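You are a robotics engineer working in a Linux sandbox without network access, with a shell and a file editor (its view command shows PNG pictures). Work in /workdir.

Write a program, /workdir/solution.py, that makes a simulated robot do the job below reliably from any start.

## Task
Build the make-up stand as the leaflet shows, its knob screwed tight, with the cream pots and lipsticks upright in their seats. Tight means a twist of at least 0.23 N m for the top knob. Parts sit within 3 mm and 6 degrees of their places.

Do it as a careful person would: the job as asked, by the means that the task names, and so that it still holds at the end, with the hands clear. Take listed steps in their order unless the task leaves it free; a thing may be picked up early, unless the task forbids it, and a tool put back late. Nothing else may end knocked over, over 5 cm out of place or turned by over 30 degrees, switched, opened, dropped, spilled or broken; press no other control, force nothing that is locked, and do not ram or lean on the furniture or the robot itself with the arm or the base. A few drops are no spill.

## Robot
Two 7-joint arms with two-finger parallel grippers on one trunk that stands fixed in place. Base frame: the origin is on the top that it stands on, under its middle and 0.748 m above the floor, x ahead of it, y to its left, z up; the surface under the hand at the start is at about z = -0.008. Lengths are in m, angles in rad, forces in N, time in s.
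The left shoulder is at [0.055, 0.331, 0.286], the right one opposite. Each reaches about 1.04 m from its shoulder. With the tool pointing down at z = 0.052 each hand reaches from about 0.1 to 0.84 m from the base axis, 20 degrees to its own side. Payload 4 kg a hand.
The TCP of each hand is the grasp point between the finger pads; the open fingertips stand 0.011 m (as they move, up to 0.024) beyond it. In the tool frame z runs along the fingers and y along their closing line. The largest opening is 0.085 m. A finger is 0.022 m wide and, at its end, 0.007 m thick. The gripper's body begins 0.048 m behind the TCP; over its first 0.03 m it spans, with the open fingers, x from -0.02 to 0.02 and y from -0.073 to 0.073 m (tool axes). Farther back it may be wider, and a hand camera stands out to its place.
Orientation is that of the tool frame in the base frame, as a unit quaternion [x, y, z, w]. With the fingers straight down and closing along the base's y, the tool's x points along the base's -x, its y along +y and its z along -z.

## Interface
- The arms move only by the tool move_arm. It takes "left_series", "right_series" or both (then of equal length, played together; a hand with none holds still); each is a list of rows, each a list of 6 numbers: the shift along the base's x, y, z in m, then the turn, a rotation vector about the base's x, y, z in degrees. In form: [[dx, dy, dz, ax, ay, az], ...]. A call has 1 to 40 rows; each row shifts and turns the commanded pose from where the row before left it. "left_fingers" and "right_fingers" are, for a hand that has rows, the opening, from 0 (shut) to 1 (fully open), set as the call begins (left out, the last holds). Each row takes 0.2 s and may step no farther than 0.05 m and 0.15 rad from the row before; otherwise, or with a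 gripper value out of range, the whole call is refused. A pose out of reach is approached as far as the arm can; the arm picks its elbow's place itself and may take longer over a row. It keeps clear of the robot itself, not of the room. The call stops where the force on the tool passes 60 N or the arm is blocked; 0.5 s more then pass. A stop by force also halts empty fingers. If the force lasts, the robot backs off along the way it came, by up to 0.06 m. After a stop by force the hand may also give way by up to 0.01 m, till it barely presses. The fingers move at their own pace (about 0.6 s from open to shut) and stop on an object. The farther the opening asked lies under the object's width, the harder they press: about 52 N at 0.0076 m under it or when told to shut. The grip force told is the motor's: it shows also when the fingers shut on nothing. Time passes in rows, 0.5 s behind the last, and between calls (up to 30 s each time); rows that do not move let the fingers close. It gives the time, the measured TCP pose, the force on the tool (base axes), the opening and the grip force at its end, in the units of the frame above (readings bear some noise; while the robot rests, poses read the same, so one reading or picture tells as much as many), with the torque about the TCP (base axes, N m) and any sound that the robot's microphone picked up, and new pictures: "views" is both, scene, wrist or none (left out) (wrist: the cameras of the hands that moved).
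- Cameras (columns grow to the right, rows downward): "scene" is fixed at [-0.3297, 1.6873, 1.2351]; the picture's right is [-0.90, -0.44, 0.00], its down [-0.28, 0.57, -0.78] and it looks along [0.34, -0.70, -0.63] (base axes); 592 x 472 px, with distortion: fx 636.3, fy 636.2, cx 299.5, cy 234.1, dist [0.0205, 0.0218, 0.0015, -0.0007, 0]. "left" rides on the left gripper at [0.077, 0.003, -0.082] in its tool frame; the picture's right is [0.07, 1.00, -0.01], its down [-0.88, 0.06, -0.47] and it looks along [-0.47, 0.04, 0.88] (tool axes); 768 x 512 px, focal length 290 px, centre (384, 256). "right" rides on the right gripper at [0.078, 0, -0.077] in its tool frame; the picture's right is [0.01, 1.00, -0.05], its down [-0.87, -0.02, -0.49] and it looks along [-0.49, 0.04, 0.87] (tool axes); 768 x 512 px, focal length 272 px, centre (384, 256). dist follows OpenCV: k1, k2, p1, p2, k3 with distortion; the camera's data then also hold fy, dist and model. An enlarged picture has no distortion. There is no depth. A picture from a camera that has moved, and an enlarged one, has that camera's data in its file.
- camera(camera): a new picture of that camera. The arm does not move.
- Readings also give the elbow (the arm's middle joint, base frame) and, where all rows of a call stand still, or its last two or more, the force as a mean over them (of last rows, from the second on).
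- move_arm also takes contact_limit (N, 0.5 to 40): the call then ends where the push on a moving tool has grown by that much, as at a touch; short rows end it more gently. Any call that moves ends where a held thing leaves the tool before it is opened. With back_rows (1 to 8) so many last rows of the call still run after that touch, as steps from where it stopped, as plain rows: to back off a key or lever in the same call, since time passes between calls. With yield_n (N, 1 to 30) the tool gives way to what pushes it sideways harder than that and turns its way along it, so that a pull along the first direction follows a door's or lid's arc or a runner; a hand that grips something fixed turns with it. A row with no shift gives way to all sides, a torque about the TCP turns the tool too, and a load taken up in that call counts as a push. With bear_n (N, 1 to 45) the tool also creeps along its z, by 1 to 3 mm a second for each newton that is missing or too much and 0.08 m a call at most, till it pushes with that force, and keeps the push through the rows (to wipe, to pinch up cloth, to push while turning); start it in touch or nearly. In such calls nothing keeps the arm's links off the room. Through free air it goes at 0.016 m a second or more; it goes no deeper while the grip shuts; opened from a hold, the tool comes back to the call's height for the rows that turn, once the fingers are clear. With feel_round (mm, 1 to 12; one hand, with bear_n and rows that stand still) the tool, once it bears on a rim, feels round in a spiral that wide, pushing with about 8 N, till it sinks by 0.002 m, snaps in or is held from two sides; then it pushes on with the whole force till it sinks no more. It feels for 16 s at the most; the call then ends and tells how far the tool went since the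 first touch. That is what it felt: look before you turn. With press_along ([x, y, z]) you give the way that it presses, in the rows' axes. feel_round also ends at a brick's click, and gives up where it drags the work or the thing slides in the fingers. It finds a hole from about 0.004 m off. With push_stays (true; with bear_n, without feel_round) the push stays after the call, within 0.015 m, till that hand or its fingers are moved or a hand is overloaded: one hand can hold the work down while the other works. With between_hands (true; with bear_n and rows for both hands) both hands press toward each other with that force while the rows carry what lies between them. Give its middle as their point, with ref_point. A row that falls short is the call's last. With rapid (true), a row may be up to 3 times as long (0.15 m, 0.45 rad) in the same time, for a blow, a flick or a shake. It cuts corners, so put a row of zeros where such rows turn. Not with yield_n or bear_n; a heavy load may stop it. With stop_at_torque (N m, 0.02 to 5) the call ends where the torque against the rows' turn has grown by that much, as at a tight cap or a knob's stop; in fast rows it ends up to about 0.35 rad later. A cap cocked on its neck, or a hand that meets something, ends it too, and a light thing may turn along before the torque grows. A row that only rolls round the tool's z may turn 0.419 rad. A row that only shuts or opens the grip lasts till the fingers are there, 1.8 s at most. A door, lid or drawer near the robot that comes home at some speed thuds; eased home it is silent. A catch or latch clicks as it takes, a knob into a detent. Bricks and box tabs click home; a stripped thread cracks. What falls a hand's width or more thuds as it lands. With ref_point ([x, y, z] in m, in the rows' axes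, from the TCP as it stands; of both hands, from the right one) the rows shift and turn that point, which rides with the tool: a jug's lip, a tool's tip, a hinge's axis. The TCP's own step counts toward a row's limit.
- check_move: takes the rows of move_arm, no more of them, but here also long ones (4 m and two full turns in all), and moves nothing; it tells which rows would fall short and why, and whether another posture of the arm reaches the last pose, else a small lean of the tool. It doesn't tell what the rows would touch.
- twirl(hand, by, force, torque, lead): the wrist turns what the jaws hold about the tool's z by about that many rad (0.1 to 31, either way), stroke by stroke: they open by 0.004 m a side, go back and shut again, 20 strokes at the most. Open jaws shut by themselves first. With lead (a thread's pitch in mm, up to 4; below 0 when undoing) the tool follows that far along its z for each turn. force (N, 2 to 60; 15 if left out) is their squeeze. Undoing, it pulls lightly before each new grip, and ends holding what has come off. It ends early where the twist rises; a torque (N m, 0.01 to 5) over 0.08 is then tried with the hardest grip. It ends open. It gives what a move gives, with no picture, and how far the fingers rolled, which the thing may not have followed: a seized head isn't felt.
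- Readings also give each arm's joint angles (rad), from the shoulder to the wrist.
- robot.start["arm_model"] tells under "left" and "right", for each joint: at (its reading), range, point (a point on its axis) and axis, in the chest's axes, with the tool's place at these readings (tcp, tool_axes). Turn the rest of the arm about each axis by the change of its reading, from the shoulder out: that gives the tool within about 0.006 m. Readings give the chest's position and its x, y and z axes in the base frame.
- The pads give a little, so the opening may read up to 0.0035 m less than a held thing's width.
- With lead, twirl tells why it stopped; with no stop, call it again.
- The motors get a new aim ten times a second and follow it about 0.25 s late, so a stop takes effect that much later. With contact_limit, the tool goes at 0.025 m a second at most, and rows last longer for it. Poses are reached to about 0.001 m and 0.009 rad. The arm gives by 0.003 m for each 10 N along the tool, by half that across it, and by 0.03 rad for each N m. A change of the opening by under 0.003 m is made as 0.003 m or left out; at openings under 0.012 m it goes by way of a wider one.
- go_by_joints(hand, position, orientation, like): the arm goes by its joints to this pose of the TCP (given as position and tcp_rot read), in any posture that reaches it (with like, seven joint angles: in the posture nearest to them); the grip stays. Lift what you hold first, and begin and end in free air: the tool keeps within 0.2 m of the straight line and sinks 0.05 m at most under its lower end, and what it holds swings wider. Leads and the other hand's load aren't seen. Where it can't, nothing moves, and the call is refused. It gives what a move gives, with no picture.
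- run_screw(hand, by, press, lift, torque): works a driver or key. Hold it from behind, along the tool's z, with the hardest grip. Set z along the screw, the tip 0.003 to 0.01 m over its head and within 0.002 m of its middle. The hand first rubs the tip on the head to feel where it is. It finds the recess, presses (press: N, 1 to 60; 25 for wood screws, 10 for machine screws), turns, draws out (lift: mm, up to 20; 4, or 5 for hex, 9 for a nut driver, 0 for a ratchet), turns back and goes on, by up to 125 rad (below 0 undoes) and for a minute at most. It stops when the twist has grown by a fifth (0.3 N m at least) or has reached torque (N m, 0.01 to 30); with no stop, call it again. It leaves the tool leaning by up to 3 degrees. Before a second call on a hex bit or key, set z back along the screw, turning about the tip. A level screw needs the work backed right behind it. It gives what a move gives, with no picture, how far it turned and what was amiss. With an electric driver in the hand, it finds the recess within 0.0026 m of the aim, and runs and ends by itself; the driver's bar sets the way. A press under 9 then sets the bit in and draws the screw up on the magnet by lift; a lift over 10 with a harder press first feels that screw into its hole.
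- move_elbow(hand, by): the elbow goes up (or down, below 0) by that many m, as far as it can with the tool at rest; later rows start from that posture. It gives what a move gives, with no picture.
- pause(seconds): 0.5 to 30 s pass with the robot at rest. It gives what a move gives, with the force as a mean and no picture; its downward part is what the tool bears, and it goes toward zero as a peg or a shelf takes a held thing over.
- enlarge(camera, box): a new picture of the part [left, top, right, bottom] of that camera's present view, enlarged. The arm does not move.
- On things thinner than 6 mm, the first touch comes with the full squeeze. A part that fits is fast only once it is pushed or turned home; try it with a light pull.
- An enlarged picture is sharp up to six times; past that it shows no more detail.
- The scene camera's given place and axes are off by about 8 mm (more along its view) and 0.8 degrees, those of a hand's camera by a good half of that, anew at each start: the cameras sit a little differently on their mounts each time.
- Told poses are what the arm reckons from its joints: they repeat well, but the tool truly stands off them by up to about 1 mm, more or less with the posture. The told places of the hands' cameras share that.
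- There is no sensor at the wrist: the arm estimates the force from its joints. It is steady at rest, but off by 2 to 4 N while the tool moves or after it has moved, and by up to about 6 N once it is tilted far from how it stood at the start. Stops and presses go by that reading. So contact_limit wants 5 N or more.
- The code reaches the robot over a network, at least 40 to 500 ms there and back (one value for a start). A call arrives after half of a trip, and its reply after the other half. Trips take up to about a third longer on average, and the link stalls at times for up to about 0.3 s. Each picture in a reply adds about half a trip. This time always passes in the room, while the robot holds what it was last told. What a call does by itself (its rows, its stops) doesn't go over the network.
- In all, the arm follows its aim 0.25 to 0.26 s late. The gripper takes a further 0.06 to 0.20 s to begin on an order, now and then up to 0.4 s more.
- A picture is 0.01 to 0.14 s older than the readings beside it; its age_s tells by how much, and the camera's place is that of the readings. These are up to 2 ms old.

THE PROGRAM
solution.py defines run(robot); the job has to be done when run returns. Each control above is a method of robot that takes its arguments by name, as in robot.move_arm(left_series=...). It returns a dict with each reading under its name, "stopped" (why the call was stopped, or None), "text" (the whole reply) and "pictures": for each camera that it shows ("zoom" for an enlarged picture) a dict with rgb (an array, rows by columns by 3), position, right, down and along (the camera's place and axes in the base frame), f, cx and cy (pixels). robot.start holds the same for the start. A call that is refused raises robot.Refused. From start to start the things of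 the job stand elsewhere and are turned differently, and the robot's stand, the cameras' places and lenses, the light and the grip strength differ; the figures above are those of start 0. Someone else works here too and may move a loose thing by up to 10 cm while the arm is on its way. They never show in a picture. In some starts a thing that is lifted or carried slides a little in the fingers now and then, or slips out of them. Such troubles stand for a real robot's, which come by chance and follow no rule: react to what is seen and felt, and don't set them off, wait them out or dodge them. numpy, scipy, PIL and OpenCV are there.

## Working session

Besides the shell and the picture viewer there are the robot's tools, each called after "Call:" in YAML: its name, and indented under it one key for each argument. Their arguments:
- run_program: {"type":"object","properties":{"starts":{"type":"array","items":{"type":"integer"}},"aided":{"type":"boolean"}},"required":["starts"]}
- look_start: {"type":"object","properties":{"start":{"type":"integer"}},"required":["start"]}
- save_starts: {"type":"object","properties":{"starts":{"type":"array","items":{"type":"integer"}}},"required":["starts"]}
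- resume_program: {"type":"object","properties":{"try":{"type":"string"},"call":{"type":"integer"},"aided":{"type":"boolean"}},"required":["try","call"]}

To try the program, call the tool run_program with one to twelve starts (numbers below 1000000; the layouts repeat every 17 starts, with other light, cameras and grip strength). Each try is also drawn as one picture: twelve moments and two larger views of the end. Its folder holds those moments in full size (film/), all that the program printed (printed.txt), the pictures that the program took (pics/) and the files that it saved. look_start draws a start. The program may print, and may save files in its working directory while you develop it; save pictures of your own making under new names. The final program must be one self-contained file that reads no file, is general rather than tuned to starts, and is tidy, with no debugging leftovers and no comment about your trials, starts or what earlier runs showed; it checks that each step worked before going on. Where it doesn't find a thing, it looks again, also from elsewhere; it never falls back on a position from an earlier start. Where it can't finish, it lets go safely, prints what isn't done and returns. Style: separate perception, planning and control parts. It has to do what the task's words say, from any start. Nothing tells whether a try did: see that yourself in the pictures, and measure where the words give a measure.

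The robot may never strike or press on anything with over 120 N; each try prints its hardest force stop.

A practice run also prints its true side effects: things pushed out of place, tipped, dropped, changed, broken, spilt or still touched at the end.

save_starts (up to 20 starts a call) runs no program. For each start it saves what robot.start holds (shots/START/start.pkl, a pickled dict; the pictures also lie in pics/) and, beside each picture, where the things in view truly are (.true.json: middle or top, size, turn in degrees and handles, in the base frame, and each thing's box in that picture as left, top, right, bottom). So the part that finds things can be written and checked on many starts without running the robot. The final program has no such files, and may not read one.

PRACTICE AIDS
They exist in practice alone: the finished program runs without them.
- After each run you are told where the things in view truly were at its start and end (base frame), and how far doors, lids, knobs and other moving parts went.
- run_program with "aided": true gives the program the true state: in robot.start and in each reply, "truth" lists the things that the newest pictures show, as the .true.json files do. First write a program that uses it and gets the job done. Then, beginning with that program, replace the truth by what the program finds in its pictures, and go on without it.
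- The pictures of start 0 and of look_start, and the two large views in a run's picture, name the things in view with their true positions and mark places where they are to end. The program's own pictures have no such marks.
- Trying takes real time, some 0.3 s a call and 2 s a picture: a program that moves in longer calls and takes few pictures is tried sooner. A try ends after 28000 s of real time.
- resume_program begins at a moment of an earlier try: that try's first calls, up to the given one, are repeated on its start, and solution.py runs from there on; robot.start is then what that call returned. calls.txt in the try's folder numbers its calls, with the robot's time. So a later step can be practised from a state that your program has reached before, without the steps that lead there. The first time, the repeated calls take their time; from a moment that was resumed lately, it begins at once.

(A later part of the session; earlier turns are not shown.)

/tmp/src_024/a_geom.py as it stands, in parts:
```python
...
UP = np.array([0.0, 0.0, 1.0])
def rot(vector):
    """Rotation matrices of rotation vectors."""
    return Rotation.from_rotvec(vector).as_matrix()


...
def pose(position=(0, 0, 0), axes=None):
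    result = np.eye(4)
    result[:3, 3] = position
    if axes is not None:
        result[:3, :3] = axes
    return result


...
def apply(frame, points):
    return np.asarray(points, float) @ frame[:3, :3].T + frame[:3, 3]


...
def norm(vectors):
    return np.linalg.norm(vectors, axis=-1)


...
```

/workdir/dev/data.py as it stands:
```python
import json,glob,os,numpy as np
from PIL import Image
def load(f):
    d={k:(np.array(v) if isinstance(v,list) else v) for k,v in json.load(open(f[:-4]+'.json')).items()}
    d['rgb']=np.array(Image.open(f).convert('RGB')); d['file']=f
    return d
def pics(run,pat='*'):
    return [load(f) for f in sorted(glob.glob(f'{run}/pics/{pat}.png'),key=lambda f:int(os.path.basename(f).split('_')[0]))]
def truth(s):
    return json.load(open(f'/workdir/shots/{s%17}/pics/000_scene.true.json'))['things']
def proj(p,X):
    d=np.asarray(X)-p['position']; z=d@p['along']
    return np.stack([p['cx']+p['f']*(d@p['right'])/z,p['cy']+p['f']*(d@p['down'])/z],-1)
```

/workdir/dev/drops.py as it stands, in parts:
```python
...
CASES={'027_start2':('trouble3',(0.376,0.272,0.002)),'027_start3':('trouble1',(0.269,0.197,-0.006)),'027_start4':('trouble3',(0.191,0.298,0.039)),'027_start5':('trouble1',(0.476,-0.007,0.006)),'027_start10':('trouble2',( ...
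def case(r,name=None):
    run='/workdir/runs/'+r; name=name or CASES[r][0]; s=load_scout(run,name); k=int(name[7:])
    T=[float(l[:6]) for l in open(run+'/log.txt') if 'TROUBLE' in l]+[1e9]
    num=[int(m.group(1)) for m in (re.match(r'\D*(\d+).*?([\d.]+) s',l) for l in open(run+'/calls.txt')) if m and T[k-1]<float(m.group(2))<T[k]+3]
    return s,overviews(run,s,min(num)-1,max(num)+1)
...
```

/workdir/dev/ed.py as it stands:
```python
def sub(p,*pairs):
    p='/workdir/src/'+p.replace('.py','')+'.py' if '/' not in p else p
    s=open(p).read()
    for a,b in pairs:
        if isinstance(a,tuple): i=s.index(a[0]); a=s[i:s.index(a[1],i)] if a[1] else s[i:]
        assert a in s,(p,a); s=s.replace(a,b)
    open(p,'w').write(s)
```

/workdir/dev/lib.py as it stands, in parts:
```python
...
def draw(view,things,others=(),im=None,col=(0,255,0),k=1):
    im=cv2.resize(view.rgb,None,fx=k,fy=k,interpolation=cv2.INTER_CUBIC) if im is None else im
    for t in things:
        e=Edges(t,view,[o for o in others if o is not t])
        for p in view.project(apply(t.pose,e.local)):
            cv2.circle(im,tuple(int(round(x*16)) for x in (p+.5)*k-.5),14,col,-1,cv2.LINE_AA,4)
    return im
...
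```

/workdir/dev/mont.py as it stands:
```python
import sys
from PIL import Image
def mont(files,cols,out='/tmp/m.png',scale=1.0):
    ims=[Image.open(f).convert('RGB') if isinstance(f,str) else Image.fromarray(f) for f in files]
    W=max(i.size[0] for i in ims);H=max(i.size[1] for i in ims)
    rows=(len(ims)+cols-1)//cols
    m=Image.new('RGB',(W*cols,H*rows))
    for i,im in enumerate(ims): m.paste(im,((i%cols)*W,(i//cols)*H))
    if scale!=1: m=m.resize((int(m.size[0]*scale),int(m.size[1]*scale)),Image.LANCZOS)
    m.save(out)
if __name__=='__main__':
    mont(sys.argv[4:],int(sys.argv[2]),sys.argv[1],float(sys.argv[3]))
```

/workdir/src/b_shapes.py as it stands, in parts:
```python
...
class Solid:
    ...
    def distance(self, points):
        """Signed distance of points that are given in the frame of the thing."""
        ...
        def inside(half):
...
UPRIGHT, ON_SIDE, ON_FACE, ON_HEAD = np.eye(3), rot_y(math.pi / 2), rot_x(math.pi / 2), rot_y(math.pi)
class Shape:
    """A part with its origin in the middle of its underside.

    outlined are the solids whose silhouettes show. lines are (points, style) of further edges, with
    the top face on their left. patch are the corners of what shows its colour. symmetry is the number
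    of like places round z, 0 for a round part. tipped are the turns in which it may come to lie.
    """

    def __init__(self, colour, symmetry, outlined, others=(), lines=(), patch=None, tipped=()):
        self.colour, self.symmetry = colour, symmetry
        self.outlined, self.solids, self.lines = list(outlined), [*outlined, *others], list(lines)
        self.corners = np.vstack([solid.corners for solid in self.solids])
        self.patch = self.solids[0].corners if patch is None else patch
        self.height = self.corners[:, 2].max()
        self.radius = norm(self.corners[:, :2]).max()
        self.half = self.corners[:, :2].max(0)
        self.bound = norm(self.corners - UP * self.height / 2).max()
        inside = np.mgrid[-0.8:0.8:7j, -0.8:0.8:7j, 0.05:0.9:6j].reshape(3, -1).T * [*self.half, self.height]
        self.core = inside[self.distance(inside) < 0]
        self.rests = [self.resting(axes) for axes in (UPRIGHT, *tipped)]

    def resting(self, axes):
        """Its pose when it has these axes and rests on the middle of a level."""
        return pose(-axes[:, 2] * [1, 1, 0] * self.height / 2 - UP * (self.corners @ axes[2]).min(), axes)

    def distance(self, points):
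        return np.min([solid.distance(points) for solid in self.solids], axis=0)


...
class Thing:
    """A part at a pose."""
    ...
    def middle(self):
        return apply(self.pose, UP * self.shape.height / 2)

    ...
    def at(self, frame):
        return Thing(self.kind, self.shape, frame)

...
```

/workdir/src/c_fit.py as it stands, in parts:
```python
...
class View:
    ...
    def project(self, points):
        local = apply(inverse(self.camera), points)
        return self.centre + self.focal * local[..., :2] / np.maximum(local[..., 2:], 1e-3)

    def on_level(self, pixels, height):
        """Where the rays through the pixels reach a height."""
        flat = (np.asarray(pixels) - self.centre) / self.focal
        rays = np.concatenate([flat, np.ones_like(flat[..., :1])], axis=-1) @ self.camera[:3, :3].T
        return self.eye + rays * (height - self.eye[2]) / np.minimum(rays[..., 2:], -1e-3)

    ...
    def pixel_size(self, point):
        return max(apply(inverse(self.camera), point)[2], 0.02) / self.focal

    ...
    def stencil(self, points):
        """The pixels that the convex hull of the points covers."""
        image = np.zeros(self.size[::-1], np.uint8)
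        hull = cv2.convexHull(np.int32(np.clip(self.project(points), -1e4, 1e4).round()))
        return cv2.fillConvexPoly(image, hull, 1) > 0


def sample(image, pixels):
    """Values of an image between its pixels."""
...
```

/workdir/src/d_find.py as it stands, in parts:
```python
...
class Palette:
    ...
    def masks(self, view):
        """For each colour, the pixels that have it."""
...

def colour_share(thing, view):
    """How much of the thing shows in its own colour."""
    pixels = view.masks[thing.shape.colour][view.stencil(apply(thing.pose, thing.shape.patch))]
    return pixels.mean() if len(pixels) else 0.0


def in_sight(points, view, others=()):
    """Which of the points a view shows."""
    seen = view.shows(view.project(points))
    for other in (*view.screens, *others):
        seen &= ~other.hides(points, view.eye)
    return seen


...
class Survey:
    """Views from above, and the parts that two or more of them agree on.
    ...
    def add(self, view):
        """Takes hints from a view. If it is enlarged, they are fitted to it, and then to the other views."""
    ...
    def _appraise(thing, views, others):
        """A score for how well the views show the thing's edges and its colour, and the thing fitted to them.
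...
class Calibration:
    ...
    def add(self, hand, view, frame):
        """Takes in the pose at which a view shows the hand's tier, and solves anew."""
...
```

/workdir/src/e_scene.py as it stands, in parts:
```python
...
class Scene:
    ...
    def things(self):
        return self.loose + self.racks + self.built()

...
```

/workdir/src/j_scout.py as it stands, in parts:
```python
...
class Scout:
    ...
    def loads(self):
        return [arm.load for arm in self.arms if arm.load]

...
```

```bash
cd /workdir && cat dev/drops.py dev/x_job.py dev/x_drop.py dev/hooks.py dev/replay.py dev/lg.py dev/sm.py dev/ed.py; ls runs | tail -30
```

```text
from replay import *
import re
CASES={'027_start2':('trouble3',(0.376,0.272,0.002)),'027_start3':('trouble1',(0.269,0.197,-0.006)),'027_start4':('trouble3',(0.191,0.298,0.039)),'027_start5':('trouble1',(0.476,-0.007,0.006)),'027_start10':('trouble2',(0.16,-0.145,0.009)),'027_start11':('trouble1',(0.321,-0.354,0.002))}
def case(r,name=None):
    run='/workdir/runs/'+r; name=name or CASES[r][0]; s=load_scout(run,name); k=int(name[7:])
    T=[float(l[:6]) for l in open(run+'/log.txt') if 'TROUBLE' in l]+[1e9]
    num=[int(m.group(1)) for m in (re.match(r'\D*(\d+).*?([\d.]+) s',l) for l in open(run+'/calls.txt')) if m and T[k-1]<float(m.group(2))<T[k]+3]
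    return s,overviews(run,s,min(num)-1,max(num)+1)
if __name__=='__main__':
    ims=[]
    for r,(n,p) in CASES.items():
        s,V=case(r); p=np.array(p); W=sorted([v for v in V if v.enlarged and v.shows(v.project(p),30)],key=lambda v:norm(v.eye-p))[:1]
        for v in W:
            c=v.project(p).astype(int)+100; ims+=[np.pad(x,((100,100),(100,100),(0,0)))[c[1]-100:c[1]+100,c[0]-100:c[0]+100] for x in (v.rgb,paint(v.masks))]
        print(r,len(V),sum(v.enlarged and v.shows(v.project(p),30) for v in V))
    mont(ims[::2]+ims[1::2],6,scale=1.1)
import json as _json
def _spy(robot):
    cam = robot.camera; out = open('truth.jsonl', 'w')
    class R:
        def __getattr__(s, k): return getattr(robot, k)
        def camera(s, camera):
            r = cam(camera=camera)
            if r.get('truth'): print(_json.dumps([_S['t'], r['truth']]), file=out, flush=True)
            return r
    return R()
def _final(robot, j):
    h = j.handler
    with contextlib.suppress(Trouble):
        top = apply(h.scene.stand, UP * 0.1)
        for arm in h.arms:
            h.go(h.planner.looks(h.planner.space(h.scene), top, [50, 40], [0.3], [arm]), LOOKING_WIDTH)
            arm.wide_view(); v = arm.look(np.vstack([t.corners for t in h.scene.built()]))
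            cv2.imwrite('final_%s.jpg' % arm.name, v.rgb[..., ::-1])
def run(robot):
    Job.MOST_TROUBLES = globals().get('MOST', 7)
    robot = _spy(robot); j = Job(robot)
    try: j.run()
    finally: keep('end', j.handler); print('t %.0f cpu %.0f rss %d' % (_S['t'], _time.process_time(), __import__('resource').getrusage(0).ru_maxrss>>10)); note('END', j.finished)
    if j.finished: _final(robot, j)
_rng = np.random.default_rng(); _todo = Counter(DROPS); _just = [False]
_travel0, _insert0 = Arm.travel, Handler.insert
def _insert(self, arm, place):
    _S['drop'] = _todo[place.kind] > 0 and not _just[0]
    _just[0] = False
    _insert0(self, arm, place)
def _travel(self, route, target):
    if self.load and _S.get('drop'):
        _S['drop'] = False; _just[0] = True; _todo[self.load.kind] -= 1; f = _rng.uniform(-.15, 1.1)
        if f > 0:
            self.move(self.kinematics.forward(np.array(route[:1]))[0][0]); self.swing(route[0] + min(f, 1) ** 2 * (route[1] - route[0]))
        note('DROPPING', self.load.kind, self.held.middle)
        self._rows([np.r_[_rng.normal(0, .01, 2), 0, _rng.normal(0, .04, 2), 0]] * 3, self.width + .02)
    _travel0(self, route, target)
Arm.travel, Handler.insert = _travel, _insert
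_adv0 = Job._advance
def _adv(self):
    if self.scene and len(self.scene.filled) >= STOP: self.finished = True
    else: _adv0(self)
Job._advance = _adv

import time as _time, pickle as _pickle, os as _os
np.set_printoptions(precision=3, suppress=True, linewidth=220)
_LOG = open('log.txt', 'w'); _S = dict(t=0, n=0, calls=0)
def note(*a): print('%6.1f %5.1f' % (_S['t'], _time.process_time()), *a, file=_LOG, flush=True)
def trace(arm, r):
    _S['t'] = r['time_s']; h = arm.name
    extra = [l for l in r['text'].split('\n') if 'heard' in l or 'reach' in l]
    aim = _S.get('aim' + h); e = (arm.pose[:3, 3] - aim) * 1e3 if aim is not None else np.zeros(3)
    if r['stopped']: _S['aim' + h] = arm.pose[:3, 3].copy()
    note('   .', h[0], (arm.pose[:3, 3] * 1e3).round(1), 'e', e.round(1), 'F', r[h + '_wrist_force'], 'w %.1f g %.1f Mz %.2f' % (arm.width * 1e3, arm.squeeze, arm.twist), (r['stopped'] or '')[:75], *extra)
_order0 = Arm._order
def _order(self, control, **k):
    h = self.name; aim = _S.get('aim' + h, self.pose[:3, 3])
    _S['aim' + h] = np.array(k['position']) if 'position' in k else aim + np.sum(k[h + '_series'], 0)[:3]
    return _order0(self, control, **k)
Arm._order = _order
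def shot(tag, view, thing, fit=None, others=(), taken=True):
    tag += '' if taken else '_no'; _S['n'] += 1; _os.makedirs('o', exist_ok=True); im = view.rgb.copy()
    for t, col in ((thing, (255, 0, 0)), (thing.at(fit.pose) if fit else None, (0, 255, 0))):
        if t is None: continue
        for p in view.project(apply(t.pose, Edges(t, view, others).local)):
            cv2.circle(im, tuple(int(round(x * 16)) for x in p), 20, col, -1, cv2.LINE_AA, 4)
    if taken: cv2.imwrite('o/%03d_%s.jpg' % (_S['n'], tag), im[..., ::-1])
    _pickle.dump(dict(told=view.told, camera=view.camera, f=view.focal, thing=(thing.kind, thing.pose), fit=fit and fit.pose, others=[(t.kind, t.pose) for t in others],
                      screens=[(t.kind, t.pose, t.shape.solids[3].frame[1, 3] if t.kind == 'hand' else 0) for t in view.screens]), open('o/%03d.pkl' % _S['n'], 'wb'))
    if fit:
        d = np.r_[(thing.at(fit.pose).middle - thing.middle) * 1e3, difference(fit.pose, thing.pose)[3:] / DEG]
        note('FIT %03d' % _S['n'], tag, thing.kind, 'q %.2f w %.2f n %d' % (fit.quality, fit.weakest, fit.count), d.round(1))
def keep(name, scout):
    sc = scout.scene
    if not sc: return
    _pickle.dump(dict(tops=sc.room.tops, border=sc.room.border, level=sc.room.level, scale=sc.unit / MM, stand=sc.stand,
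                      loose=[(t.kind, t.pose) for t in sc.loose], racks=[t.pose for t in sc.racks], filled=[sc.places.index(p) for p in sc.filled],
                      arms={a.name: dict(joints=a.joints, rest=a.rest, correction=a.correction, mount=a.mount, palette=vars(a.palette)) for a in scout.arms}), open(name + '.pkl', 'wb'))
import json
from t_mask import *
class FakeRobot:
    def __init__(s,n): s.start=pickle.load(open('/workdir/shots/%d/start.pkl'%(n%17),'rb'))
def load_scout(run,name='scene'):
    d=pickle.load(open(f'{run}/{name}.pkl','rb')); s=Scout(FakeRobot(int(run.split('start')[1])))
    room=Room(d['level'],s.free); room.tops,room.border=d['tops'],d['border']; sc=s.scene=Scene(room,d['scale'])
    sc.loose=[Thing(k,sc.shapes[k],p) for k,p in d['loose']]; sc.racks=[Thing('rack',sc.shapes['rack'],p) for p in d['racks']]
    sc.filled=[sc.places[i] for i in d['filled']]; sc.stand=d['stand']
    for a in s.arms:
        vars(a).update(d['arms'][a.name]); p=Palette.__new__(Palette); p.cast=np.zeros((3,2)); vars(p).update(a.palette); a.palette=p
    return s
def overviews(run,s,first=0,last=9999):
    fs=[f for f in sorted(glob.glob(run+'/pics/*.png'),key=lambda f:int(os.path.basename(f).split('_')[0])) if first<int(os.path.basename(f).split('_')[0])<last]; out=[]
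    for f,g in zip(fs,fs[1:]):
        if 'zoom' not in f and 'scene' not in f and 'zoom' in g:
            a=s.arms['right' in f]; p,z=load(f),load(g)
            if abs(z['f']/p['f']-768/436)>.02: continue
            a.pose=told_camera(p)@inverse(a.mount); a.width=.014
            for x in (p,z): v=a._view(x); v.file=x['file']; out.append(v)
    return out
def plot(s,things=None):
    sp=s.planner.space(s.scene); H=sp.maps[...,0]*1e-4-s.scene.room.level
    return cv2.applyColorMap(np.uint8(np.sqrt(np.clip(H/.4,0,1))*255),cv2.COLORMAP_TURBO)[::-1,::-1,::-1][70:680,80:1000].copy()
def load_shot(run,n,name='end'):
    s=load_scout(run,name); d=pickle.load(open(f'{run}/o/{n:03d}.pkl','rb')); K=s.scene.shapes
    for j in glob.glob(run+'/pics/*.json'):
        q=json.load(open(j))
        if 'position' in q and norm(np.array(q['position'])-d['told'][:3,3])<2e-4 and abs(q.get('f',d['f'])-d['f'])<.2: break
    v=View(load(j[:-4]+'png')); v.camera=d['camera']
    a=min(s.arms,key=lambda a:np.abs(d['told']@a.correction-d['camera']).max()); v.masks=a.palette.masks(v)
    v.screens=[Thing(k,hand_shape(round(2*(-y-.0035),5),MM) if k=='hand' else K[k],p) for k,p,y in d['screens']]
    F=sorted(glob.glob(run+'/pics/*.png'),key=lambda f:int(os.path.basename(f).split('_')[0])); w=v.before=View(load(F[F.index(j[:-4]+'png')-1]),a.correction)
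    w.masks=a.palette.masks(w); w.screens=[t.at(w.told@inverse(v.told)@t.pose) for t in v.screens]
    return s,v,Thing(d['thing'][0],K[d['thing'][0]],d['thing'][1]),[Thing(k,K[k],p) for k,p in d['others']],d['fit']
if __name__=='__main__':
    run=sys.argv[1]; s=load_scout(run); V=overviews(run,s); kind=sys.argv[2]
    S=Survey(s.scene.shapes,s.scene.room.level,Counter({kind:9}),[])
    for v in V: S.add(v)
    for q,t in sorted(S.sightings,key=lambda x:tuple(x[1].middle.round(2))): print('%.2f'%q,t.middle,round(tilt_of(t.pose),1))
    print('single',[t.middle for t in S.single])
    mont([x for v in V[1::2][:6] for x in (v.rgb,paint(v.masks))],4,scale=.55)
import sys,re
run,a,b=sys.argv[1],float(sys.argv[2]),float(sys.argv[3]); full=len(sys.argv)>4
run=run if '_' in run else '%s_start%s'%tuple(run.split(':'))
for l in open('/workdir/runs/%s/log.txt'%run):
    try: t=float(l[:6])
    except: continue
    if a<=t<=b and '_no' not in l and (full or '    . ' not in l):
        x=re.sub(' +',' ',l[12:].strip()).replace('[ ','[').replace(' ]',']').replace(', ',' ')
        if not (full and 'e' in sys.argv[4]): x=re.sub(r' e \[.*?\]','',x); x=re.sub(r' Mz \S+','',x)
        print(l[:6].strip(),re.sub(r'stopped.*?hand\): ','!',x)[:125])
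import sys,re,glob
for run in [r for a in sys.argv[1:] for r in sorted(glob.glob('/workdir/runs/'+(a if '_' in a else a+'_*')))]:
    L=open(run+'/log.txt').read().split('\n'); print('==',run.split('/')[-1]); out=[]
    for i,l in enumerate(L):
        t=l[:6].strip(); x=re.sub(' +',' ',l[12:].strip()); num=lambda:[float(v) for v in re.search(r'\[(.*?)\]',x).group(1).split()]
        show=x.startswith(('TROUBLE','SET DOWN','no route','TIGHT')) or 'heard' in x or 'blocked' in x or 'passed' in x
        if x.startswith('DOWN'): show=num()[2]>=2.5 or ' 0 0 off' not in x
        if x.startswith('LEFT'): v=num(); show=max(map(abs,v[:3]))>1.8 or max(map(abs,v[3:]))>2.5
        if x.startswith('FIT') and '_no' not in x:
            q=float(re.search(r'q (\S+)',x).group(1)); show=q<.55 or ' slid ' in x or (' cal ' not in x and max(map(abs,num()[:3]))>2.5)
        if show: print('  ',t,x[:130])
def sub(p,*pairs):
    p='/workdir/src/'+p.replace('.py','')+'.py' if '/' not in p else p
    s=open(p).read()
    for a,b in pairs:
        if isinstance(a,tuple): i=s.index(a[0]); a=s[i:s.index(a[1],i)] if a[1] else s[i:]
        assert a in s,(p,a); s=s.replace(a,b)
    open(p,'w').write(s)
023_start4
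024_start200
024_start201
024_start202
024_start203
024_start204
024_start205
024_start206
024_start207
024_start208
024_start209
024_start210
024_start211
026_start212
026_start213
026_start214
026_start215
026_start216
026_start217
026_start218
026_start219
026_start220
026_start221
026_start227
027_start10
027_start11
027_start2
027_start3
027_start4
027_start5
```

```bash
cd /workdir && for s in 2 4 10; do echo == $s; grep -E "DROPPING|TROUBLE|search|found|SET DOWN|PICK|LEFT" runs/027_start$s/log.txt | awk '$1>150' | cut -c1-140 | sed 's/  */ /g' | awk '{k=$3; if(k=="search"){n++; if(n>3) next} else n=0; print}' | tail -32; done
```

```text
== 2
 297.4 47.1 LEFT large tier off [-0.3 0.5 1.7 0. 0.1 0.2]
 297.4 47.4 PICK left long divider [0.206 0.465 0.026] cost 1.1 lean 20
 318.8 48.4 DROPPING long divider [0.351 0.247 0.195]
 320.1 48.4 TROUBLE the long divider slipped out of the fingers
 327.1 50.1 search 0 {'long divider': 1} 0 0
 333.1 50.4 search 2 {'long divider': 1} 0 2
 336.8 50.9 search 4 {} 0 0
 336.8 50.9 found long divider [0.376 0.272 0.002] yaw -91 tilt 90.3 [np.float64(0.88)]
 336.8 51.2 PICK left long divider [0.209 0.503 0.028] cost 1.1 lean 20
 375.8 53.1 LEFT long divider off [ 1.3 0. 0.6 0.2 -0.1 0.1]
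 375.8 53.2 PICK left long divider [0.213 0.578 0.027] cost 1.3 lean 30
 396.0 53.7 TROUBLE the long divider slipped out of the fingers
 406.4 55.4 search 0 {'long divider': 1} 0 0
 411.3 55.7 search 2 {'long divider': 1} 0 0
 417.9 55.9 search 4 {'long divider': 1} 0 0
 469.5 59.9 TROUBLE a long divider is nowhere to be seen
 469.5 59.9 search 0 {'long divider': 1} 0 0
 473.1 60.2 search 2 {'long divider': 1} 0 0
 479.2 60.5 search 4 {'long divider': 1} 0 0
 532.4 64.6 TROUBLE a long divider is nowhere to be seen
 532.4 64.6 search 0 {'long divider': 1} 0 0
 536.8 64.9 search 2 {'long divider': 1} 0 0
 542.9 65.2 search 4 {'long divider': 1} 0 0
 594.2 69.2 TROUBLE a long divider is nowhere to be seen
 594.2 69.2 search 0 {'long divider': 1} 0 0
 597.8 69.5 search 2 {'long divider': 1} 0 0
 604.1 69.9 search 4 {'long divider': 1} 0 0
 656.9 74.2 TROUBLE a long divider is nowhere to be seen
 656.9 74.2 search 0 {'long divider': 1} 0 0
 660.7 74.5 search 2 {'long divider': 1} 0 0
 667.2 74.8 search 4 {'long divider': 1} 0 0
 720.2 79.1 TROUBLE a long divider is nowhere to be seen
== 4
 300.5 43.0 DROPPING long divider [0.337 0.284 0.154]
 301.7 43.0 TROUBLE the long divider slipped out of the fingers
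 307.7 44.7 search 0 {'long divider': 1} 0 0
 314.8 45.0 search 2 {'long divider': 1} 0 4
 317.2 45.5 search 4 {} 0 0
 317.2 45.5 found long divider [0.392 0.207 0.003] yaw 143 tilt 90.0 [np.float64(0.88)]
 317.2 45.8 PICK right long divider [ 0.38 -0.345 0.023] cost 1.1 lean 20
 354.4 47.1 LEFT long divider off [ 1.2 1. -0.6 0.3 -0.1 0. ]
 354.4 51.7 PICK right long divider [ 0.392 0.207 -0.001] cost 2.9 lean 90
 382.1 52.1 SET DOWN right long divider [0.169 0.3 0.038]
 400.4 52.6 PICK left long divider [0.19 0.3 0.039] cost 2.3 lean 40
 418.1 53.7 TROUBLE the long divider is no longer where it was
 418.1 53.7 search 0 {'long divider': 1} 0 0
 422.9 54.0 search 2 {'long divider': 1} 0 2
 426.8 54.3 search 4 {'long divider': 1} 0 2
 482.0 58.8 TROUBLE a long divider is nowhere to be seen
 482.0 58.8 search 0 {'long divider': 1} 0 0
 487.1 59.1 search 2 {'long divider': 1} 0 1
 490.9 59.4 search 4 {'long divider': 1} 0 1
 538.0 63.9 TROUBLE a long divider is nowhere to be seen
 538.0 63.9 search 0 {'long divider': 1} 0 0
 541.0 64.1 search 2 {'long divider': 1} 0 1
 544.6 64.4 search 4 {'long divider': 1} 0 3
 610.0 69.5 TROUBLE a long divider is nowhere to be seen
 610.0 69.5 search 0 {'long divider': 1} 0 0
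 614.2 69.9 search 2 {'long divider': 1} 0 3
 618.1 70.3 search 4 {'long divider': 1} 0 3
 672.3 74.4 TROUBLE a long divider is nowhere to be seen
 672.3 74.4 search 0 {'long divider': 1} 0 0
 675.5 74.8 search 2 {'long divider': 1} 0 1
 679.5 75.1 search 4 {'long divider': 1} 0 2
 734.2 80.2 TROUBLE a long divider is nowhere to be seen
== 10
 246.6 42.8 search 2 {'long divider': 1} 0 2
 249.0 43.2 search 4 {} 0 0
 249.0 43.2 found long divider [ 0.425 0.243 -0.003] yaw -170 tilt 90.2 [np.float64(0.88)]
 249.0 43.5 PICK left long divider [0.379 0.451 0.021] cost 0.9 lean 20
 279.0 45.3 LEFT long divider off [-0.7 -0.2 -0.1 0.2 0. 0.3]
 279.0 45.6 PICK left long divider [ 0.155 -0.145 0.02 ] cost 1.2 lean 20
 294.8 46.7 DROPPING long divider [ 0.174 -0.126 0.145]
 295.9 46.7 TROUBLE the long divider slipped out of the fingers
 302.6 48.5 search 0 {'long divider': 1} 0 0
 307.3 48.8 search 2 {'long divider': 1} 0 2
 311.1 49.1 search 4 {'long divider': 1} 0 2
 383.5 53.9 TROUBLE a long divider is nowhere to be seen
 383.5 53.9 search 0 {'long divider': 1} 0 0
 387.4 54.2 search 2 {'long divider': 1} 0 1
 391.8 54.5 search 4 {'long divider': 1} 0 1
 462.9 59.3 TROUBLE a long divider is nowhere to be seen
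 462.9 59.3 search 0 {'long divider': 1} 0 0
 466.8 59.7 search 2 {'long divider': 1} 0 1
 469.8 60.0 search 4 {'long divider': 1} 0 1
 541.9 64.8 TROUBLE a long divider is nowhere to be seen
 541.9 64.8 search 0 {'long divider': 1} 0 0
 545.7 65.1 search 2 {'long divider': 1} 0 2
 548.7 65.4 search 4 {'long divider': 1} 0 2
 621.5 70.5 TROUBLE a long divider is nowhere to be seen
 621.5 70.5 search 0 {'long divider': 1} 0 0
 625.4 70.8 search 2 {'long divider': 1} 0 2
 628.3 71.2 search 4 {'long divider': 1} 0 2
 700.4 76.2 TROUBLE a long divider is nowhere to be seen
 700.4 76.2 search 0 {'long divider': 1} 0 0
 704.2 76.5 search 2 {'long divider': 1} 0 2
 707.1 76.9 search 4 {'long divider': 1} 0 2
 779.0 82.0 TROUBLE a long divider is nowhere to be seen
```

```bash
cd /workdir && ls runs/027_start2 && python dev/lg.py 027:2 385 400 f && python - <<'E'
import json
seen={}
for l in open('runs/027_start2/truth.jsonl'):
    t,tr=json.loads(l)
    for x in tr:
        if 'long' in json.dumps(x):
            k=x.get('name'); p=x.get('middle') or x.get('top')
            if seen.get(k)!=p: print(t,{a:b for a,b in x.items() if a!='box'}); seen[k]=p
E
```

```text
calls.txt
end.pkl
film
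film.png
log.txt
o
pics
printed.txt
scene.pkl
solution.py
trouble1.pkl
trouble2.pkl
trouble3.pkl
trouble4.pkl
trouble5.pkl
trouble6.pkl
trouble7.pkl
trouble8.pkl
truth.jsonl
385.3 . l [220.9 516.2 123.3] F [2.1 -0.2 2.4] w 16.1 g 0.0
387.7 . l [224.2 576.5 125.4] F [3.3 -1.9 3.6] w 16.1 g 0.2
387.7 FIT 040 find long divider q 0.99 w 0.77 n 637 [-0.7 -1.4 -0.3 -2.7 -1.4 0.1]
390.2 . l [221.3 577.1 85.6] F [1.4 -0.9 2.5] w 16.1 g 0.1
390.2 FIT 041 find long divider q 0.96 w 0.96 n 269 [-0.1 -0.1 0.1 -0.1 0. -0.1]
391.7 . l [221.7 575.8 77.4] F [0.9 -1.7 2.5] w 16.1 g 0.0
393.4 . l [221.6 575.3 55.8] F [2.6 -0.7 3.5] w 16.1 g 0.0
394.5 . l [222.3 576.2 56.3] F [3.0 -1.0 3.9] w 3.9 g 41.8
396.0 . l [221.4 576.2 96.1] F [3.1 -0.2 1.4] w 0.0 g 36.7 !the held thing left the tool; the commanded p
396.0 TROUBLE the long divider slipped out of the fingers
397.2 . l [221.5 576.1 95.8] F [3.0 0.1 1.6] w 9.9 g 0.0
398.5 . l [221.5 576.5 136.] F [2.4 -1.6 0.8] w 9.9 g 0.1
```

```bash
cd /workdir && wc runs/027_start2/truth.jsonl; head -c 1200 runs/027_start2/truth.jsonl; echo; cat dev/t_mask.py | head -40; cat dev/lib.py | head -60
```

```text
    95  27265 217127 runs/027_start2/truth.jsonl
[3.6, [{"name": "stand foot", "centre": [0.227, 0.114, 0.086], "size": [0.156, 0.156, 0.173], "yaw": 70.0, "tilt": 0, "foot_top_z": [0.0, 0.173]}, {"name": "large tier", "centre": [0.445, 0.51, 0.015], "size": [0.208, 0.208, 0.031], "yaw": -99.0, "tilt": 0, "foot_top_z": [0.0, 0.031]}, {"name": "small tier", "centre": [0.464, -0.076, 0.015], "size": [0.156, 0.156, 0.031], "yaw": -77.0, "tilt": 0, "foot_top_z": [0.0, 0.031]}, {"name": "square sleeve", "centre": [0.314, 0.281, 0.039], "size": [0.023, 0.023, 0.078], "yaw": -38.0, "tilt": 0, "foot_top_z": [0.0, 0.078]}, {"name": "long divider", "centre":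 [0.213, 0.577, 0.027], "size": [0.086, 0.004, 0.044], "yaw": -3.0, "tilt": 0, "foot_top_z": [0.005, 0.049]}, {"name": "long divider", "centre": [0.211, 0.54, 0.027], "size": [0.086, 0.004, 0.044], "yaw": -3.0, "tilt": 0, "foot_top_z": [0.005, 0.049]}, {"name": "long divider", "centre": [0.209, 0.502, 0.027], "size": [0.086, 0.004, 0.044], "yaw": -3.0, "tilt": 0, "foot_top_z": [0.005, 0.049]}, {"name": "long divider", "centre": [0.207, 0.465, 0.027], "size": [0.086, 0.004, 0.044], "yaw": -3.0, "tilt": 0, "foot_top_z": [0.005, 0.049]}, {"name": "short divider", "centre": [0.294, -0.039, 
from lib import *
COL=dict(table=(70,70,70),white=(255,255,255),gold=(255,220,0),pink=(255,0,255),teal=(0,220,220),red=(255,0,0))
def paint(M):
    im=np.zeros((*M["red"].shape,3),np.uint8)
    for k,c in COL.items(): im[M[k]>0]=c
    return im
def survey(r):
    out=[]
    for p in pics(r):
        if 'scene' in p['file']: continue
        if 'zoom' not in p['file']: h='left' if 'left' in p['file'] else 'right'
        v=View(p); v.h=h; v.zoom='zoom' in p['file']; out.append(v)
    return out
if __name__=='__main__':
    ims=[]
    for s,r in SURVEYS.items():
        V=survey(r); P={h:Palette([v for v in V if v.h==h and not v.zoom],-.005) for h in('left','right')}
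        print(s,[(p.white,p.table) for p in P.values()])
        v=[v for v in V if v.h=='left' and not v.zoom][2] if s!=6 else [v for v in V if v.h=='right' and not v.zoom][2]
        ims+=[v.rgb,paint(P[v.h].masks(v))]
    mont(ims,4,scale=.62)
import sys,pickle,time,glob; sys.path.insert(0,'/workdir/dev')
from data import *; from mont import mont
for _f in sorted(glob.glob('/workdir/src/*.py')): exec(compile(open(_f).read(),_f,'exec'))
np.set_printoptions(precision=3,suppress=True,linewidth=200)
def draw(view,things,others=(),im=None,col=(0,255,0),k=1):
    im=cv2.resize(view.rgb,None,fx=k,fy=k,interpolation=cv2.INTER_CUBIC) if im is None else im
    for t in things:
        e=Edges(t,view,[o for o in others if o is not t])
        for p in view.project(apply(t.pose,e.local)):
            cv2.circle(im,tuple(int(round(x*16)) for x in (p+.5)*k-.5),14,col,-1,cv2.LINE_AA,4)
    return im
SURVEYS={0:'runs/005_start0',**{i:'runs/006_start%d'%i for i in range(1,9)}}
def true_things(s):
    tr=truth(s); sc=np.mean([t['size'][0]/.2 for t in tr if t['name']=='large tier']+[t['size'][2]/.167 for t in tr if t['name']=='stand foot']); K=kit_shapes(sc)
    N={'stand foot':'foot','square sleeve':'sleeve','cream pot':'pot'}
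    return sc,tr[0]['foot_top_z'][0],[Thing(N.get(t['name'],t['name']),K[N.get(t['name'],t['name'])],upright(*t['centre'][:2],t['foot_top_z'][0],t['yaw']*DEG)) for t in tr if N.get(t['name'],t['name']) in K]
VERB=[True]
def note(*a):
    if VERB[0]: print(*a)
def trace(*a): pass

def shot(*a): pass
```

```bash
cd /workdir && cat > dev/tr.py <<'E'
import json,sys
run=sys.argv[1]; run=run if '_' in run else '%s_start%s'%tuple(run.split(':')); seen=set()
for l in open('/workdir/runs/%s/truth.jsonl'%run):
    t,tr=json.loads(l)
    for x in tr:
        k=(x['name'],tuple(x['centre']),x['tilt'])
        if sys.argv[2] in x['name'] and k not in seen and t>float((sys.argv[3:]+[0])[0]): print(t,x['name'],x['centre'],x['yaw'],x['tilt'],x['foot_top_z'])
        seen.add(k)
E
python dev/tr.py 027:2 long 10
```

```text
324.2 long divider [0.376, 0.272, 0.002] -91.0 90 [0.0, 0.004]
383.7 long divider [0.211, 0.539, 0.027] -3.0 0 [0.005, 0.049]
383.7 long divider [0.338, 0.12, 0.044] 0.0 0 [0.023, 0.066]
403.5 long divider [0.212, 0.576, 0.027] -3.0 0 [0.005, 0.049]
```

```bash
cd /workdir && for r in runs/02[3-7]_*; do awk -v r=$r '/PICK/{n++; k=$5" "$6; t=$1} /left the tool/{print r, "pick", n, k, "dt", $1-t, $0}' $r/log.txt | sed 's/  */ /g; s/e \[.*\] w/w/; s/the held.*//' | cut -c6-130; done
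```

```text
024_start203 pick 17 short divider dt 20.6 900.7 124.7 . l [305.8 202.3 82.9] w 0.0 g 66.1 Mz -0.02 stopped in row 3 (left ha
024_start203 pick 18 short divider dt 31.9 990.6 134.2 . l [365.4 272.1 193.6] w 0.0 g 66.3 Mz 0.04 stopped (left hand): 
024_start204 pick 6 long divider dt 24.2 509.2 103.4 . l [264.5 729.6 160.9] w 0.0 g 53.0 Mz 0.02 stopped in row 4 (left hand
024_start205 pick 2 pot [ dt 54.5 344.0 73.8 . r [ 521.5 -358.8 38.8] w 42.0 g 4.3 Mz 0.22 stopped in row 1 (right hand): 
024_start205 pick 9 pot [0.329 dt 51.6 918.7 122.3 . l [268.8 -78.9 62. ] w 43.5 g 1.7 Mz 0.13 stopped in row 1 (left hand): 
026_start215 pick 12 short divider dt 14.1 526.4 77.5 . r [310.6 228.2 77.9] w 0.0 g 50.6 Mz 0.09 stopped in row 3 (right han
026_start215 pick 13 short divider dt 15.4 556.5 82.2 . r [286.8 131.3 211.5] w 0.0 g 49.9 Mz 0.00 stopped (right hand): 
027_start2 pick 6 long divider dt 20.2 396.0 53.7 . l [221.4 576.2 96.1] w 0.0 g 36.7 Mz 0.33 stopped in row 3 (left hand): 
```

```bash
cd /workdir && python dev/lg.py 027:4 354 419 f | cut -c1-120 && python dev/tr.py 027:4 long 300; ls runs/027_start4/o | tail -12
```

```text
354.4 . r [330.2 -70.4 107.3] F [-0.2 -1.1 1.0] w 15.9 g 0.0
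354.4 FIT 044 left long divider q 0.95 w 0.17 n 637 [1.2 0.8 -0.6 0.3 -0.1 0.]
354.4 LEFT long divider off [1.2 1. -0.6 0.3 -0.1 0.]
354.4 PICK right long divider [0.392 0.207 -0.001] cost 2.9 lean 90
361.6 . r [329.9 -70.2 226.7] F [0.7 0.0 1.8] w 15.9 g 0.0
366.1 . r [385.3 47.1 181.5] F [-0.1 -0.4 -0.7] w 15.9 g 0.1
370.7 . r [386.4 211.3 136.] F [-0.7 1.5 0.7] w 15.9 g 0.1
371.8 . r [385.8 211.4 96.4] F [-0.4 -0.4 -0.2] w 15.9 g 0.1
373.0 . r [385.8 210.8 96.3] F [-0.7 -0.3 0.0] w 49.9 g 0.1
374.7 . r [422.5 259.3 97.2] F [-0.3 1.6 1.1] w 49.9 g 0.1
376.2 . r [384.9 210.1 96.5] F [2.0 0.7 0.9] w 49.9 g 0.1
376.2 FIT 045 find long divider q 0.99 w 0.84 n 747 [1. -0.1 0.4 0.4 -0. -0.2]
377.5 . r [387.7 211.3 35.8] F [0.9 2.1 0.0] w 49.9 g 0.1
377.5 FIT 046 find long divider q 1.00 w 0.99 n 276 [0.5 -0.5 -0. 0.1 0.1 0.]
378.7 . r [387.3 210.7 28.8] F [1.0 2.0 1.0] w 49.9 g 0.1
379.6 . r [388.3 209.8 23.7] F [0.9 -0.5 0.7] w 49.9 g 0.0
380.8 . r [386.9 209.8 23.3] F [0.8 -0.3 0.4] w 41.5 g 88.8
382.1 . r [387.2 209.8 62.7] F [0.6 0.5 -0.3] w 41.5 g 89.3
382.1 SET DOWN right long divider [0.169 0.3 0.038]
383.6 . r [387.7 209.8 143.1] F [1.0 -0.6 -0.9] w 41.5 g 88.9
387.2 . r [364.5 292.6 165.8] F [0.8 -1.3 0.2] w 41.5 g 88.3
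391.0 . r [190.2 275.6 274.8] F [1.5 -1.8 1.2] w 41.5 g 88.5
393.8 . r [189.9 276. 115.1] F [0.9 -1.7 1.2] w 41.5 g 89.0
393.8 FIT 047 held long divider q 1.00 w 0.99 n 225 [-0.6 -0.5 -0.7 0.2 0.1 0.1]
395.1 . r [191.1 275.9 66.5] F [0.4 -2.2 -0.1] w 41.5 g 89.2
395.9 . r [189.8 276.5 60.2] F [-0.3 -3.1 0.6] w 41.5 g 88.9
397.2 . r [190.8 276.4 46.] F [-0.7 -2.2 3.5] w 41.5 g 89.0
397.2 FIT 048 held long divider q 1.00 w 0.99 n 223 [0.1 -0.2 -0.4 -0.2 -0.1 -0.1]
398.6 . r [191.1 275.9 44.3] F [0.0 -1.7 2.2] w 49.9 g 0.0
400.4 . r [190.6 275.7 120.3] F [1.3 -0.5 1.9] w 49.9 g 0.1
400.4 PICK left long divider [0.19 0.3 0.039] cost 2.3 lean 40
404.0 . r [191.1 275.9 481.2] F [1.4 -0.9 2.0] w 49.9 g 0.0
406.9 . r [548.2 -301.1 372.9] F [1.5 0.5 1.1] w 49.9 g 0.1
409.6 . r [198.1 -572.1 455.6] F [0.7 -1.2 1.4] w 49.9 g 0.1
412.2 . l [218.4 299.3 160.7] F [2.0 -0.2 -0.3] w 13.9 g 0.2
413.3 . l [219.3 301.5 119.9] F [2.1 -0.8 -0.5] w 13.9 g 0.1
414.8 . l [219.6 240.8 120.7] F [2.7 0.4 -0.7] w 13.9 g 0.0
416.3 . l [219. 301.8 119.2] F [1.8 -1.5 -0.7] w 13.9 g 0.2
416.3 FIT 049 find long divider q 0.98 w 0.73 n 807 [-0.3 -1.8 0.7 2.5 0.1 -0.2]
418.1 . l [218.8 297.5 113.4] F [2.0 -0.5 -0.1] w 13.9 g 0.1
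418.1 FIT 050 find long divider q 0.27 w 0.26 n 397 [-0.2 -1.2 -0. 0.2 -0. 3.]
418.1 TROUBLE the long divider is no longer where it was
418.1 search 0 {'long divider': 1} 0 0
305.2 long divider [0.393, 0.207, 0.0] -37.0 90 [-0.002, 0.002]
373.0 long divider [0.328, -0.066, 0.04] 107.0 0 [0.02, 0.061]
413.3 long divider [0.191, 0.298, 0.039] 90.0 90 [-0.002, 0.08]
045.pkl
045_find.jpg
046.pkl
046_find.jpg
047.pkl
047_held.jpg
048.pkl
048_held.jpg
049.pkl
049_find.jpg
050.pkl
050_find.jpg
```

```bash
cd /workdir && python dev/mont.py /tmp/m.png 3 0.55 runs/027_start4/o/048_held.jpg runs/027_start4/o/049_find.jpg runs/027_start4/o/050_find.jpg
```

```text
(no output)
```

View /tmp/m.png

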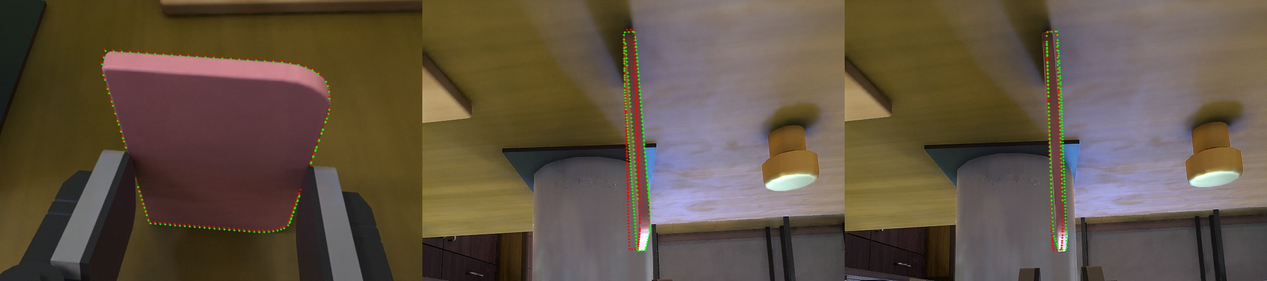

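```bash
cd /workdir && cp -r src /tmp/src_before_tumble && cat > dev/tmp.py <<'E'
from ed import sub
sub('b_shapes',
 ('''        inside = np.mgrid[-0.8:0.8:7j, -0.8:0.8:7j, 0.05:0.9:6j].reshape(3, -1).T * [*self.half, self.height]
        self.core = inside[self.distance(inside) < 0]
''','''        inside = np.mgrid[-0.8:0.8:7j, -0.8:0.8:7j, 0.05:0.9:6j].reshape(3, -1).T * [*self.half, self.height]
        self.core = inside[self.distance(inside) < 0]
        self.flip = pose(UP * (self.patch[:, 2].min() + self.patch[:, 2].max()), ON_HEAD)
'''),
 ("tipped are the turns in which it may come to lie.\n","tipped are the turns in which it may come to lie.\n    flip turns it over such that its patch stays.\n"))
sub('d_find',
 (('def colour_share','def in_sight'),'''def evidence(view, colour, known):
    """How much each pixel speaks for or against an unknown part of a colour."""
    image = 2 * np.float32(view.masks[colour]) - 1
    for thing in (*known, *view.screens):
        covered = np.any([view.stencil(apply(thing.pose, solid.corners)) for solid in thing.shape.solids], axis=0)
        covered = cv2.dilate(np.uint8(covered), np.ones((5, 5), np.uint8)) > 0
        image[covered] = np.clip(image[covered], -0.2, thing.shape.colour in ("white", "table") != colour)
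    return image


def tumbled(thing, starts, views, images, level):
    """The thing in that pose near one of the starts, turned in any way, in which it covers the most evidence."""
    chance, shape = np.random.default_rng(0), thing.shape
    spots = chance.uniform(shape.patch.min(0), shape.patch.max(0), (200, 3))
    spots = spots[shape.distance(spots) < 0]
    centre = spots.mean(0)
    places, turns = starts[chance.integers(len(starts), size=3000)], Rotation.random(3000, random_state=0).as_matrix()
    for spread in np.geomspace(1, 0.05, 16):
        places = places + chance.normal(0, 0.008 * spread, places.shape)
        turns = rot(chance.normal(0, 0.35 * spread, places.shape)) @ turns
        points = (spots - centre) @ turns.transpose(0, 2, 1) + places[:, None]
        scores = -np.maximum(level - points[..., 2].min(1), 0)
        for view, image in zip(views, images):
            pixels = view.project(points)
            apart = (pixels - pixels.mean(1, keepdims=True)) * view.pixel_size(starts[0])
            scores += 12 * np.sqrt(np.abs(np.linalg.det(apart.transpose(0, 2, 1) @ apart / len(spots)))) * sample(image, pixels).mean(1)
        best = np.argsort(-scores)[:40].repeat(20)
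        places, turns = places[best], turns[best]
    return thing.at(pose(places[0], turns[0]) @ pose(-centre))


def colour_share(thing, view, others=()):
    """How much of the thing shows in its own colour, as far as the others leave it in sight."""
    pixels = np.argwhere(view.stencil(apply(thing.pose, thing.shape.patch)))[::7]
    seen = in_sight(view.on_level(pixels[:, ::-1], thing.middle[2]), view, others)
    return view.masks[thing.shape.colour][tuple(pixels[seen].T)].sum() / max(seen.sum(), 0.25 * len(pixels), 1)


'''))
E
cd dev && python tmp.py && cat > tmp.py <<'E'
from drops import *
ims=[]
for r,(n,p) in list(CASES.items())[1:]:
    s,V=case(r); sc=s.scene; p=np.array(p); K=sc.things()
    W=[]
    for v in sorted(V[:8],key=lambda v:v.pixel_size(p)*norm(v.eye-p)):
        if len(W)<3 and all(norm(v.eye-o.eye)>.04 for o in W) and in_sight(p[None],v)[0]: W.append(v)
    t0=time.time(); I=[evidence(v,'pink',K) for v in W]; t1=time.time()
    px=W[0].project(p)+[5,5]
    starts=np.array([W[0].on_level(px,sc.room.level+h) for h in np.geomspace(.004,.18,12)])
    t=tumbled(Thing('long divider',sc.shapes['long divider'],pose()),starts,W,I,sc.room.level); t2=time.time()
    res=[Survey._appraise(x,W,K) for x in (t,t.at(t.pose@t.shape.flip))]
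    print(r,[v.enlarged for v in W],'%.1f %.1f %.1f'%(t1-t0,t2-t1,time.time()-t2),((t.middle-p)*1e3).round(),t.pose[2,:3].round(2),[(round(q,2),((x.middle-p)*1e3).round()) for q,x in res])
    b=max(res,key=lambda x:x[0])[1]
    for v,i in zip(W[:2],I):
        c=v.project(p).astype(int)+80; k=2
        im=draw(v,[t],K,col=(255,0,0),k=k); im=draw(v,[b],K,im=im,k=k)
        ims.append(np.pad(im,((160,160),(160,160),(0,0)))[2*c[1]-160:2*c[1]+160,2*c[0]-160:2*c[0]+160])
        if v is W[0]: ims.append(cv2.resize(np.pad(np.uint8((i+1)*127),80)[c[1]-80:c[1]+80,c[0]-80:c[0]+80],None,fx=2,fy=2)[...,None].repeat(3,2))
mont(ims[::3]+ims[1::3]+ims[2::3],5,scale=.8)
E
python tmp.py; cat mont.py | head -20
```

```text
027_start3 [np.True_, np.True_, np.True_] 0.0 0.5 0.3 [-2.  2. 13.] [ 0.04 -0.96 -0.29] [(np.float64(0.7), array([-1.,  0.,  4.])), (np.float64(0.67), array([-1.,  2.,  9.]))]
027_start4 [np.True_, np.True_, np.True_] 0.0 0.5 0.2 [-1. -1.  6.] [1.   0.02 0.03] [(np.float64(0.75), array([-1.,  0.,  1.])), (np.float64(0.86), array([-1.,  0.,  1.]))]
027_start5 [np.True_, np.True_] 0.0 0.4 0.2 [-1.  2. 14.] [-0.38  0.92  0.13] [(np.float64(0.69), array([ 1., -1.,  1.])), (np.float64(0.87), array([ 1., -2.,  1.]))]
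027_start10 [np.True_, np.True_, np.False_] 0.0 0.5 0.2 [ 1. -1.  5.] [ 0.14 -0.99 -0.04] [(np.float64(0.88), array([ 0., -0.,  3.])), (np.float64(0.81), array([ 0., -0.,  3.]))]
027_start11 [np.True_, np.True_, np.False_] 0.0 0.5 0.2 [-1.  2.  4.] [ 0.03  1.   -0.05] [(np.float64(0.7), array([-1.,  1.,  2.])), (np.float64(0.88), array([-1.,  0.,  1.]))]
import sys
from PIL import Image
def mont(files,cols,out='/tmp/m.png',scale=1.0):
    ims=[Image.open(f).convert('RGB') if isinstance(f,str) else Image.fromarray(f) for f in files]
    W=max(i.size[0] for i in ims);H=max(i.size[1] for i in ims)
    rows=(len(ims)+cols-1)//cols
    m=Image.new('RGB',(W*cols,H*rows))
    for i,im in enumerate(ims): m.paste(im,((i%cols)*W,(i//cols)*H))
    if scale!=1: m=m.resize((int(m.size[0]*scale),int(m.size[1]*scale)),Image.LANCZOS)
    m.save(out)
if __name__=='__main__':
    mont(sys.argv[4:],int(sys.argv[2]),sys.argv[1],float(sys.argv[3]))
```

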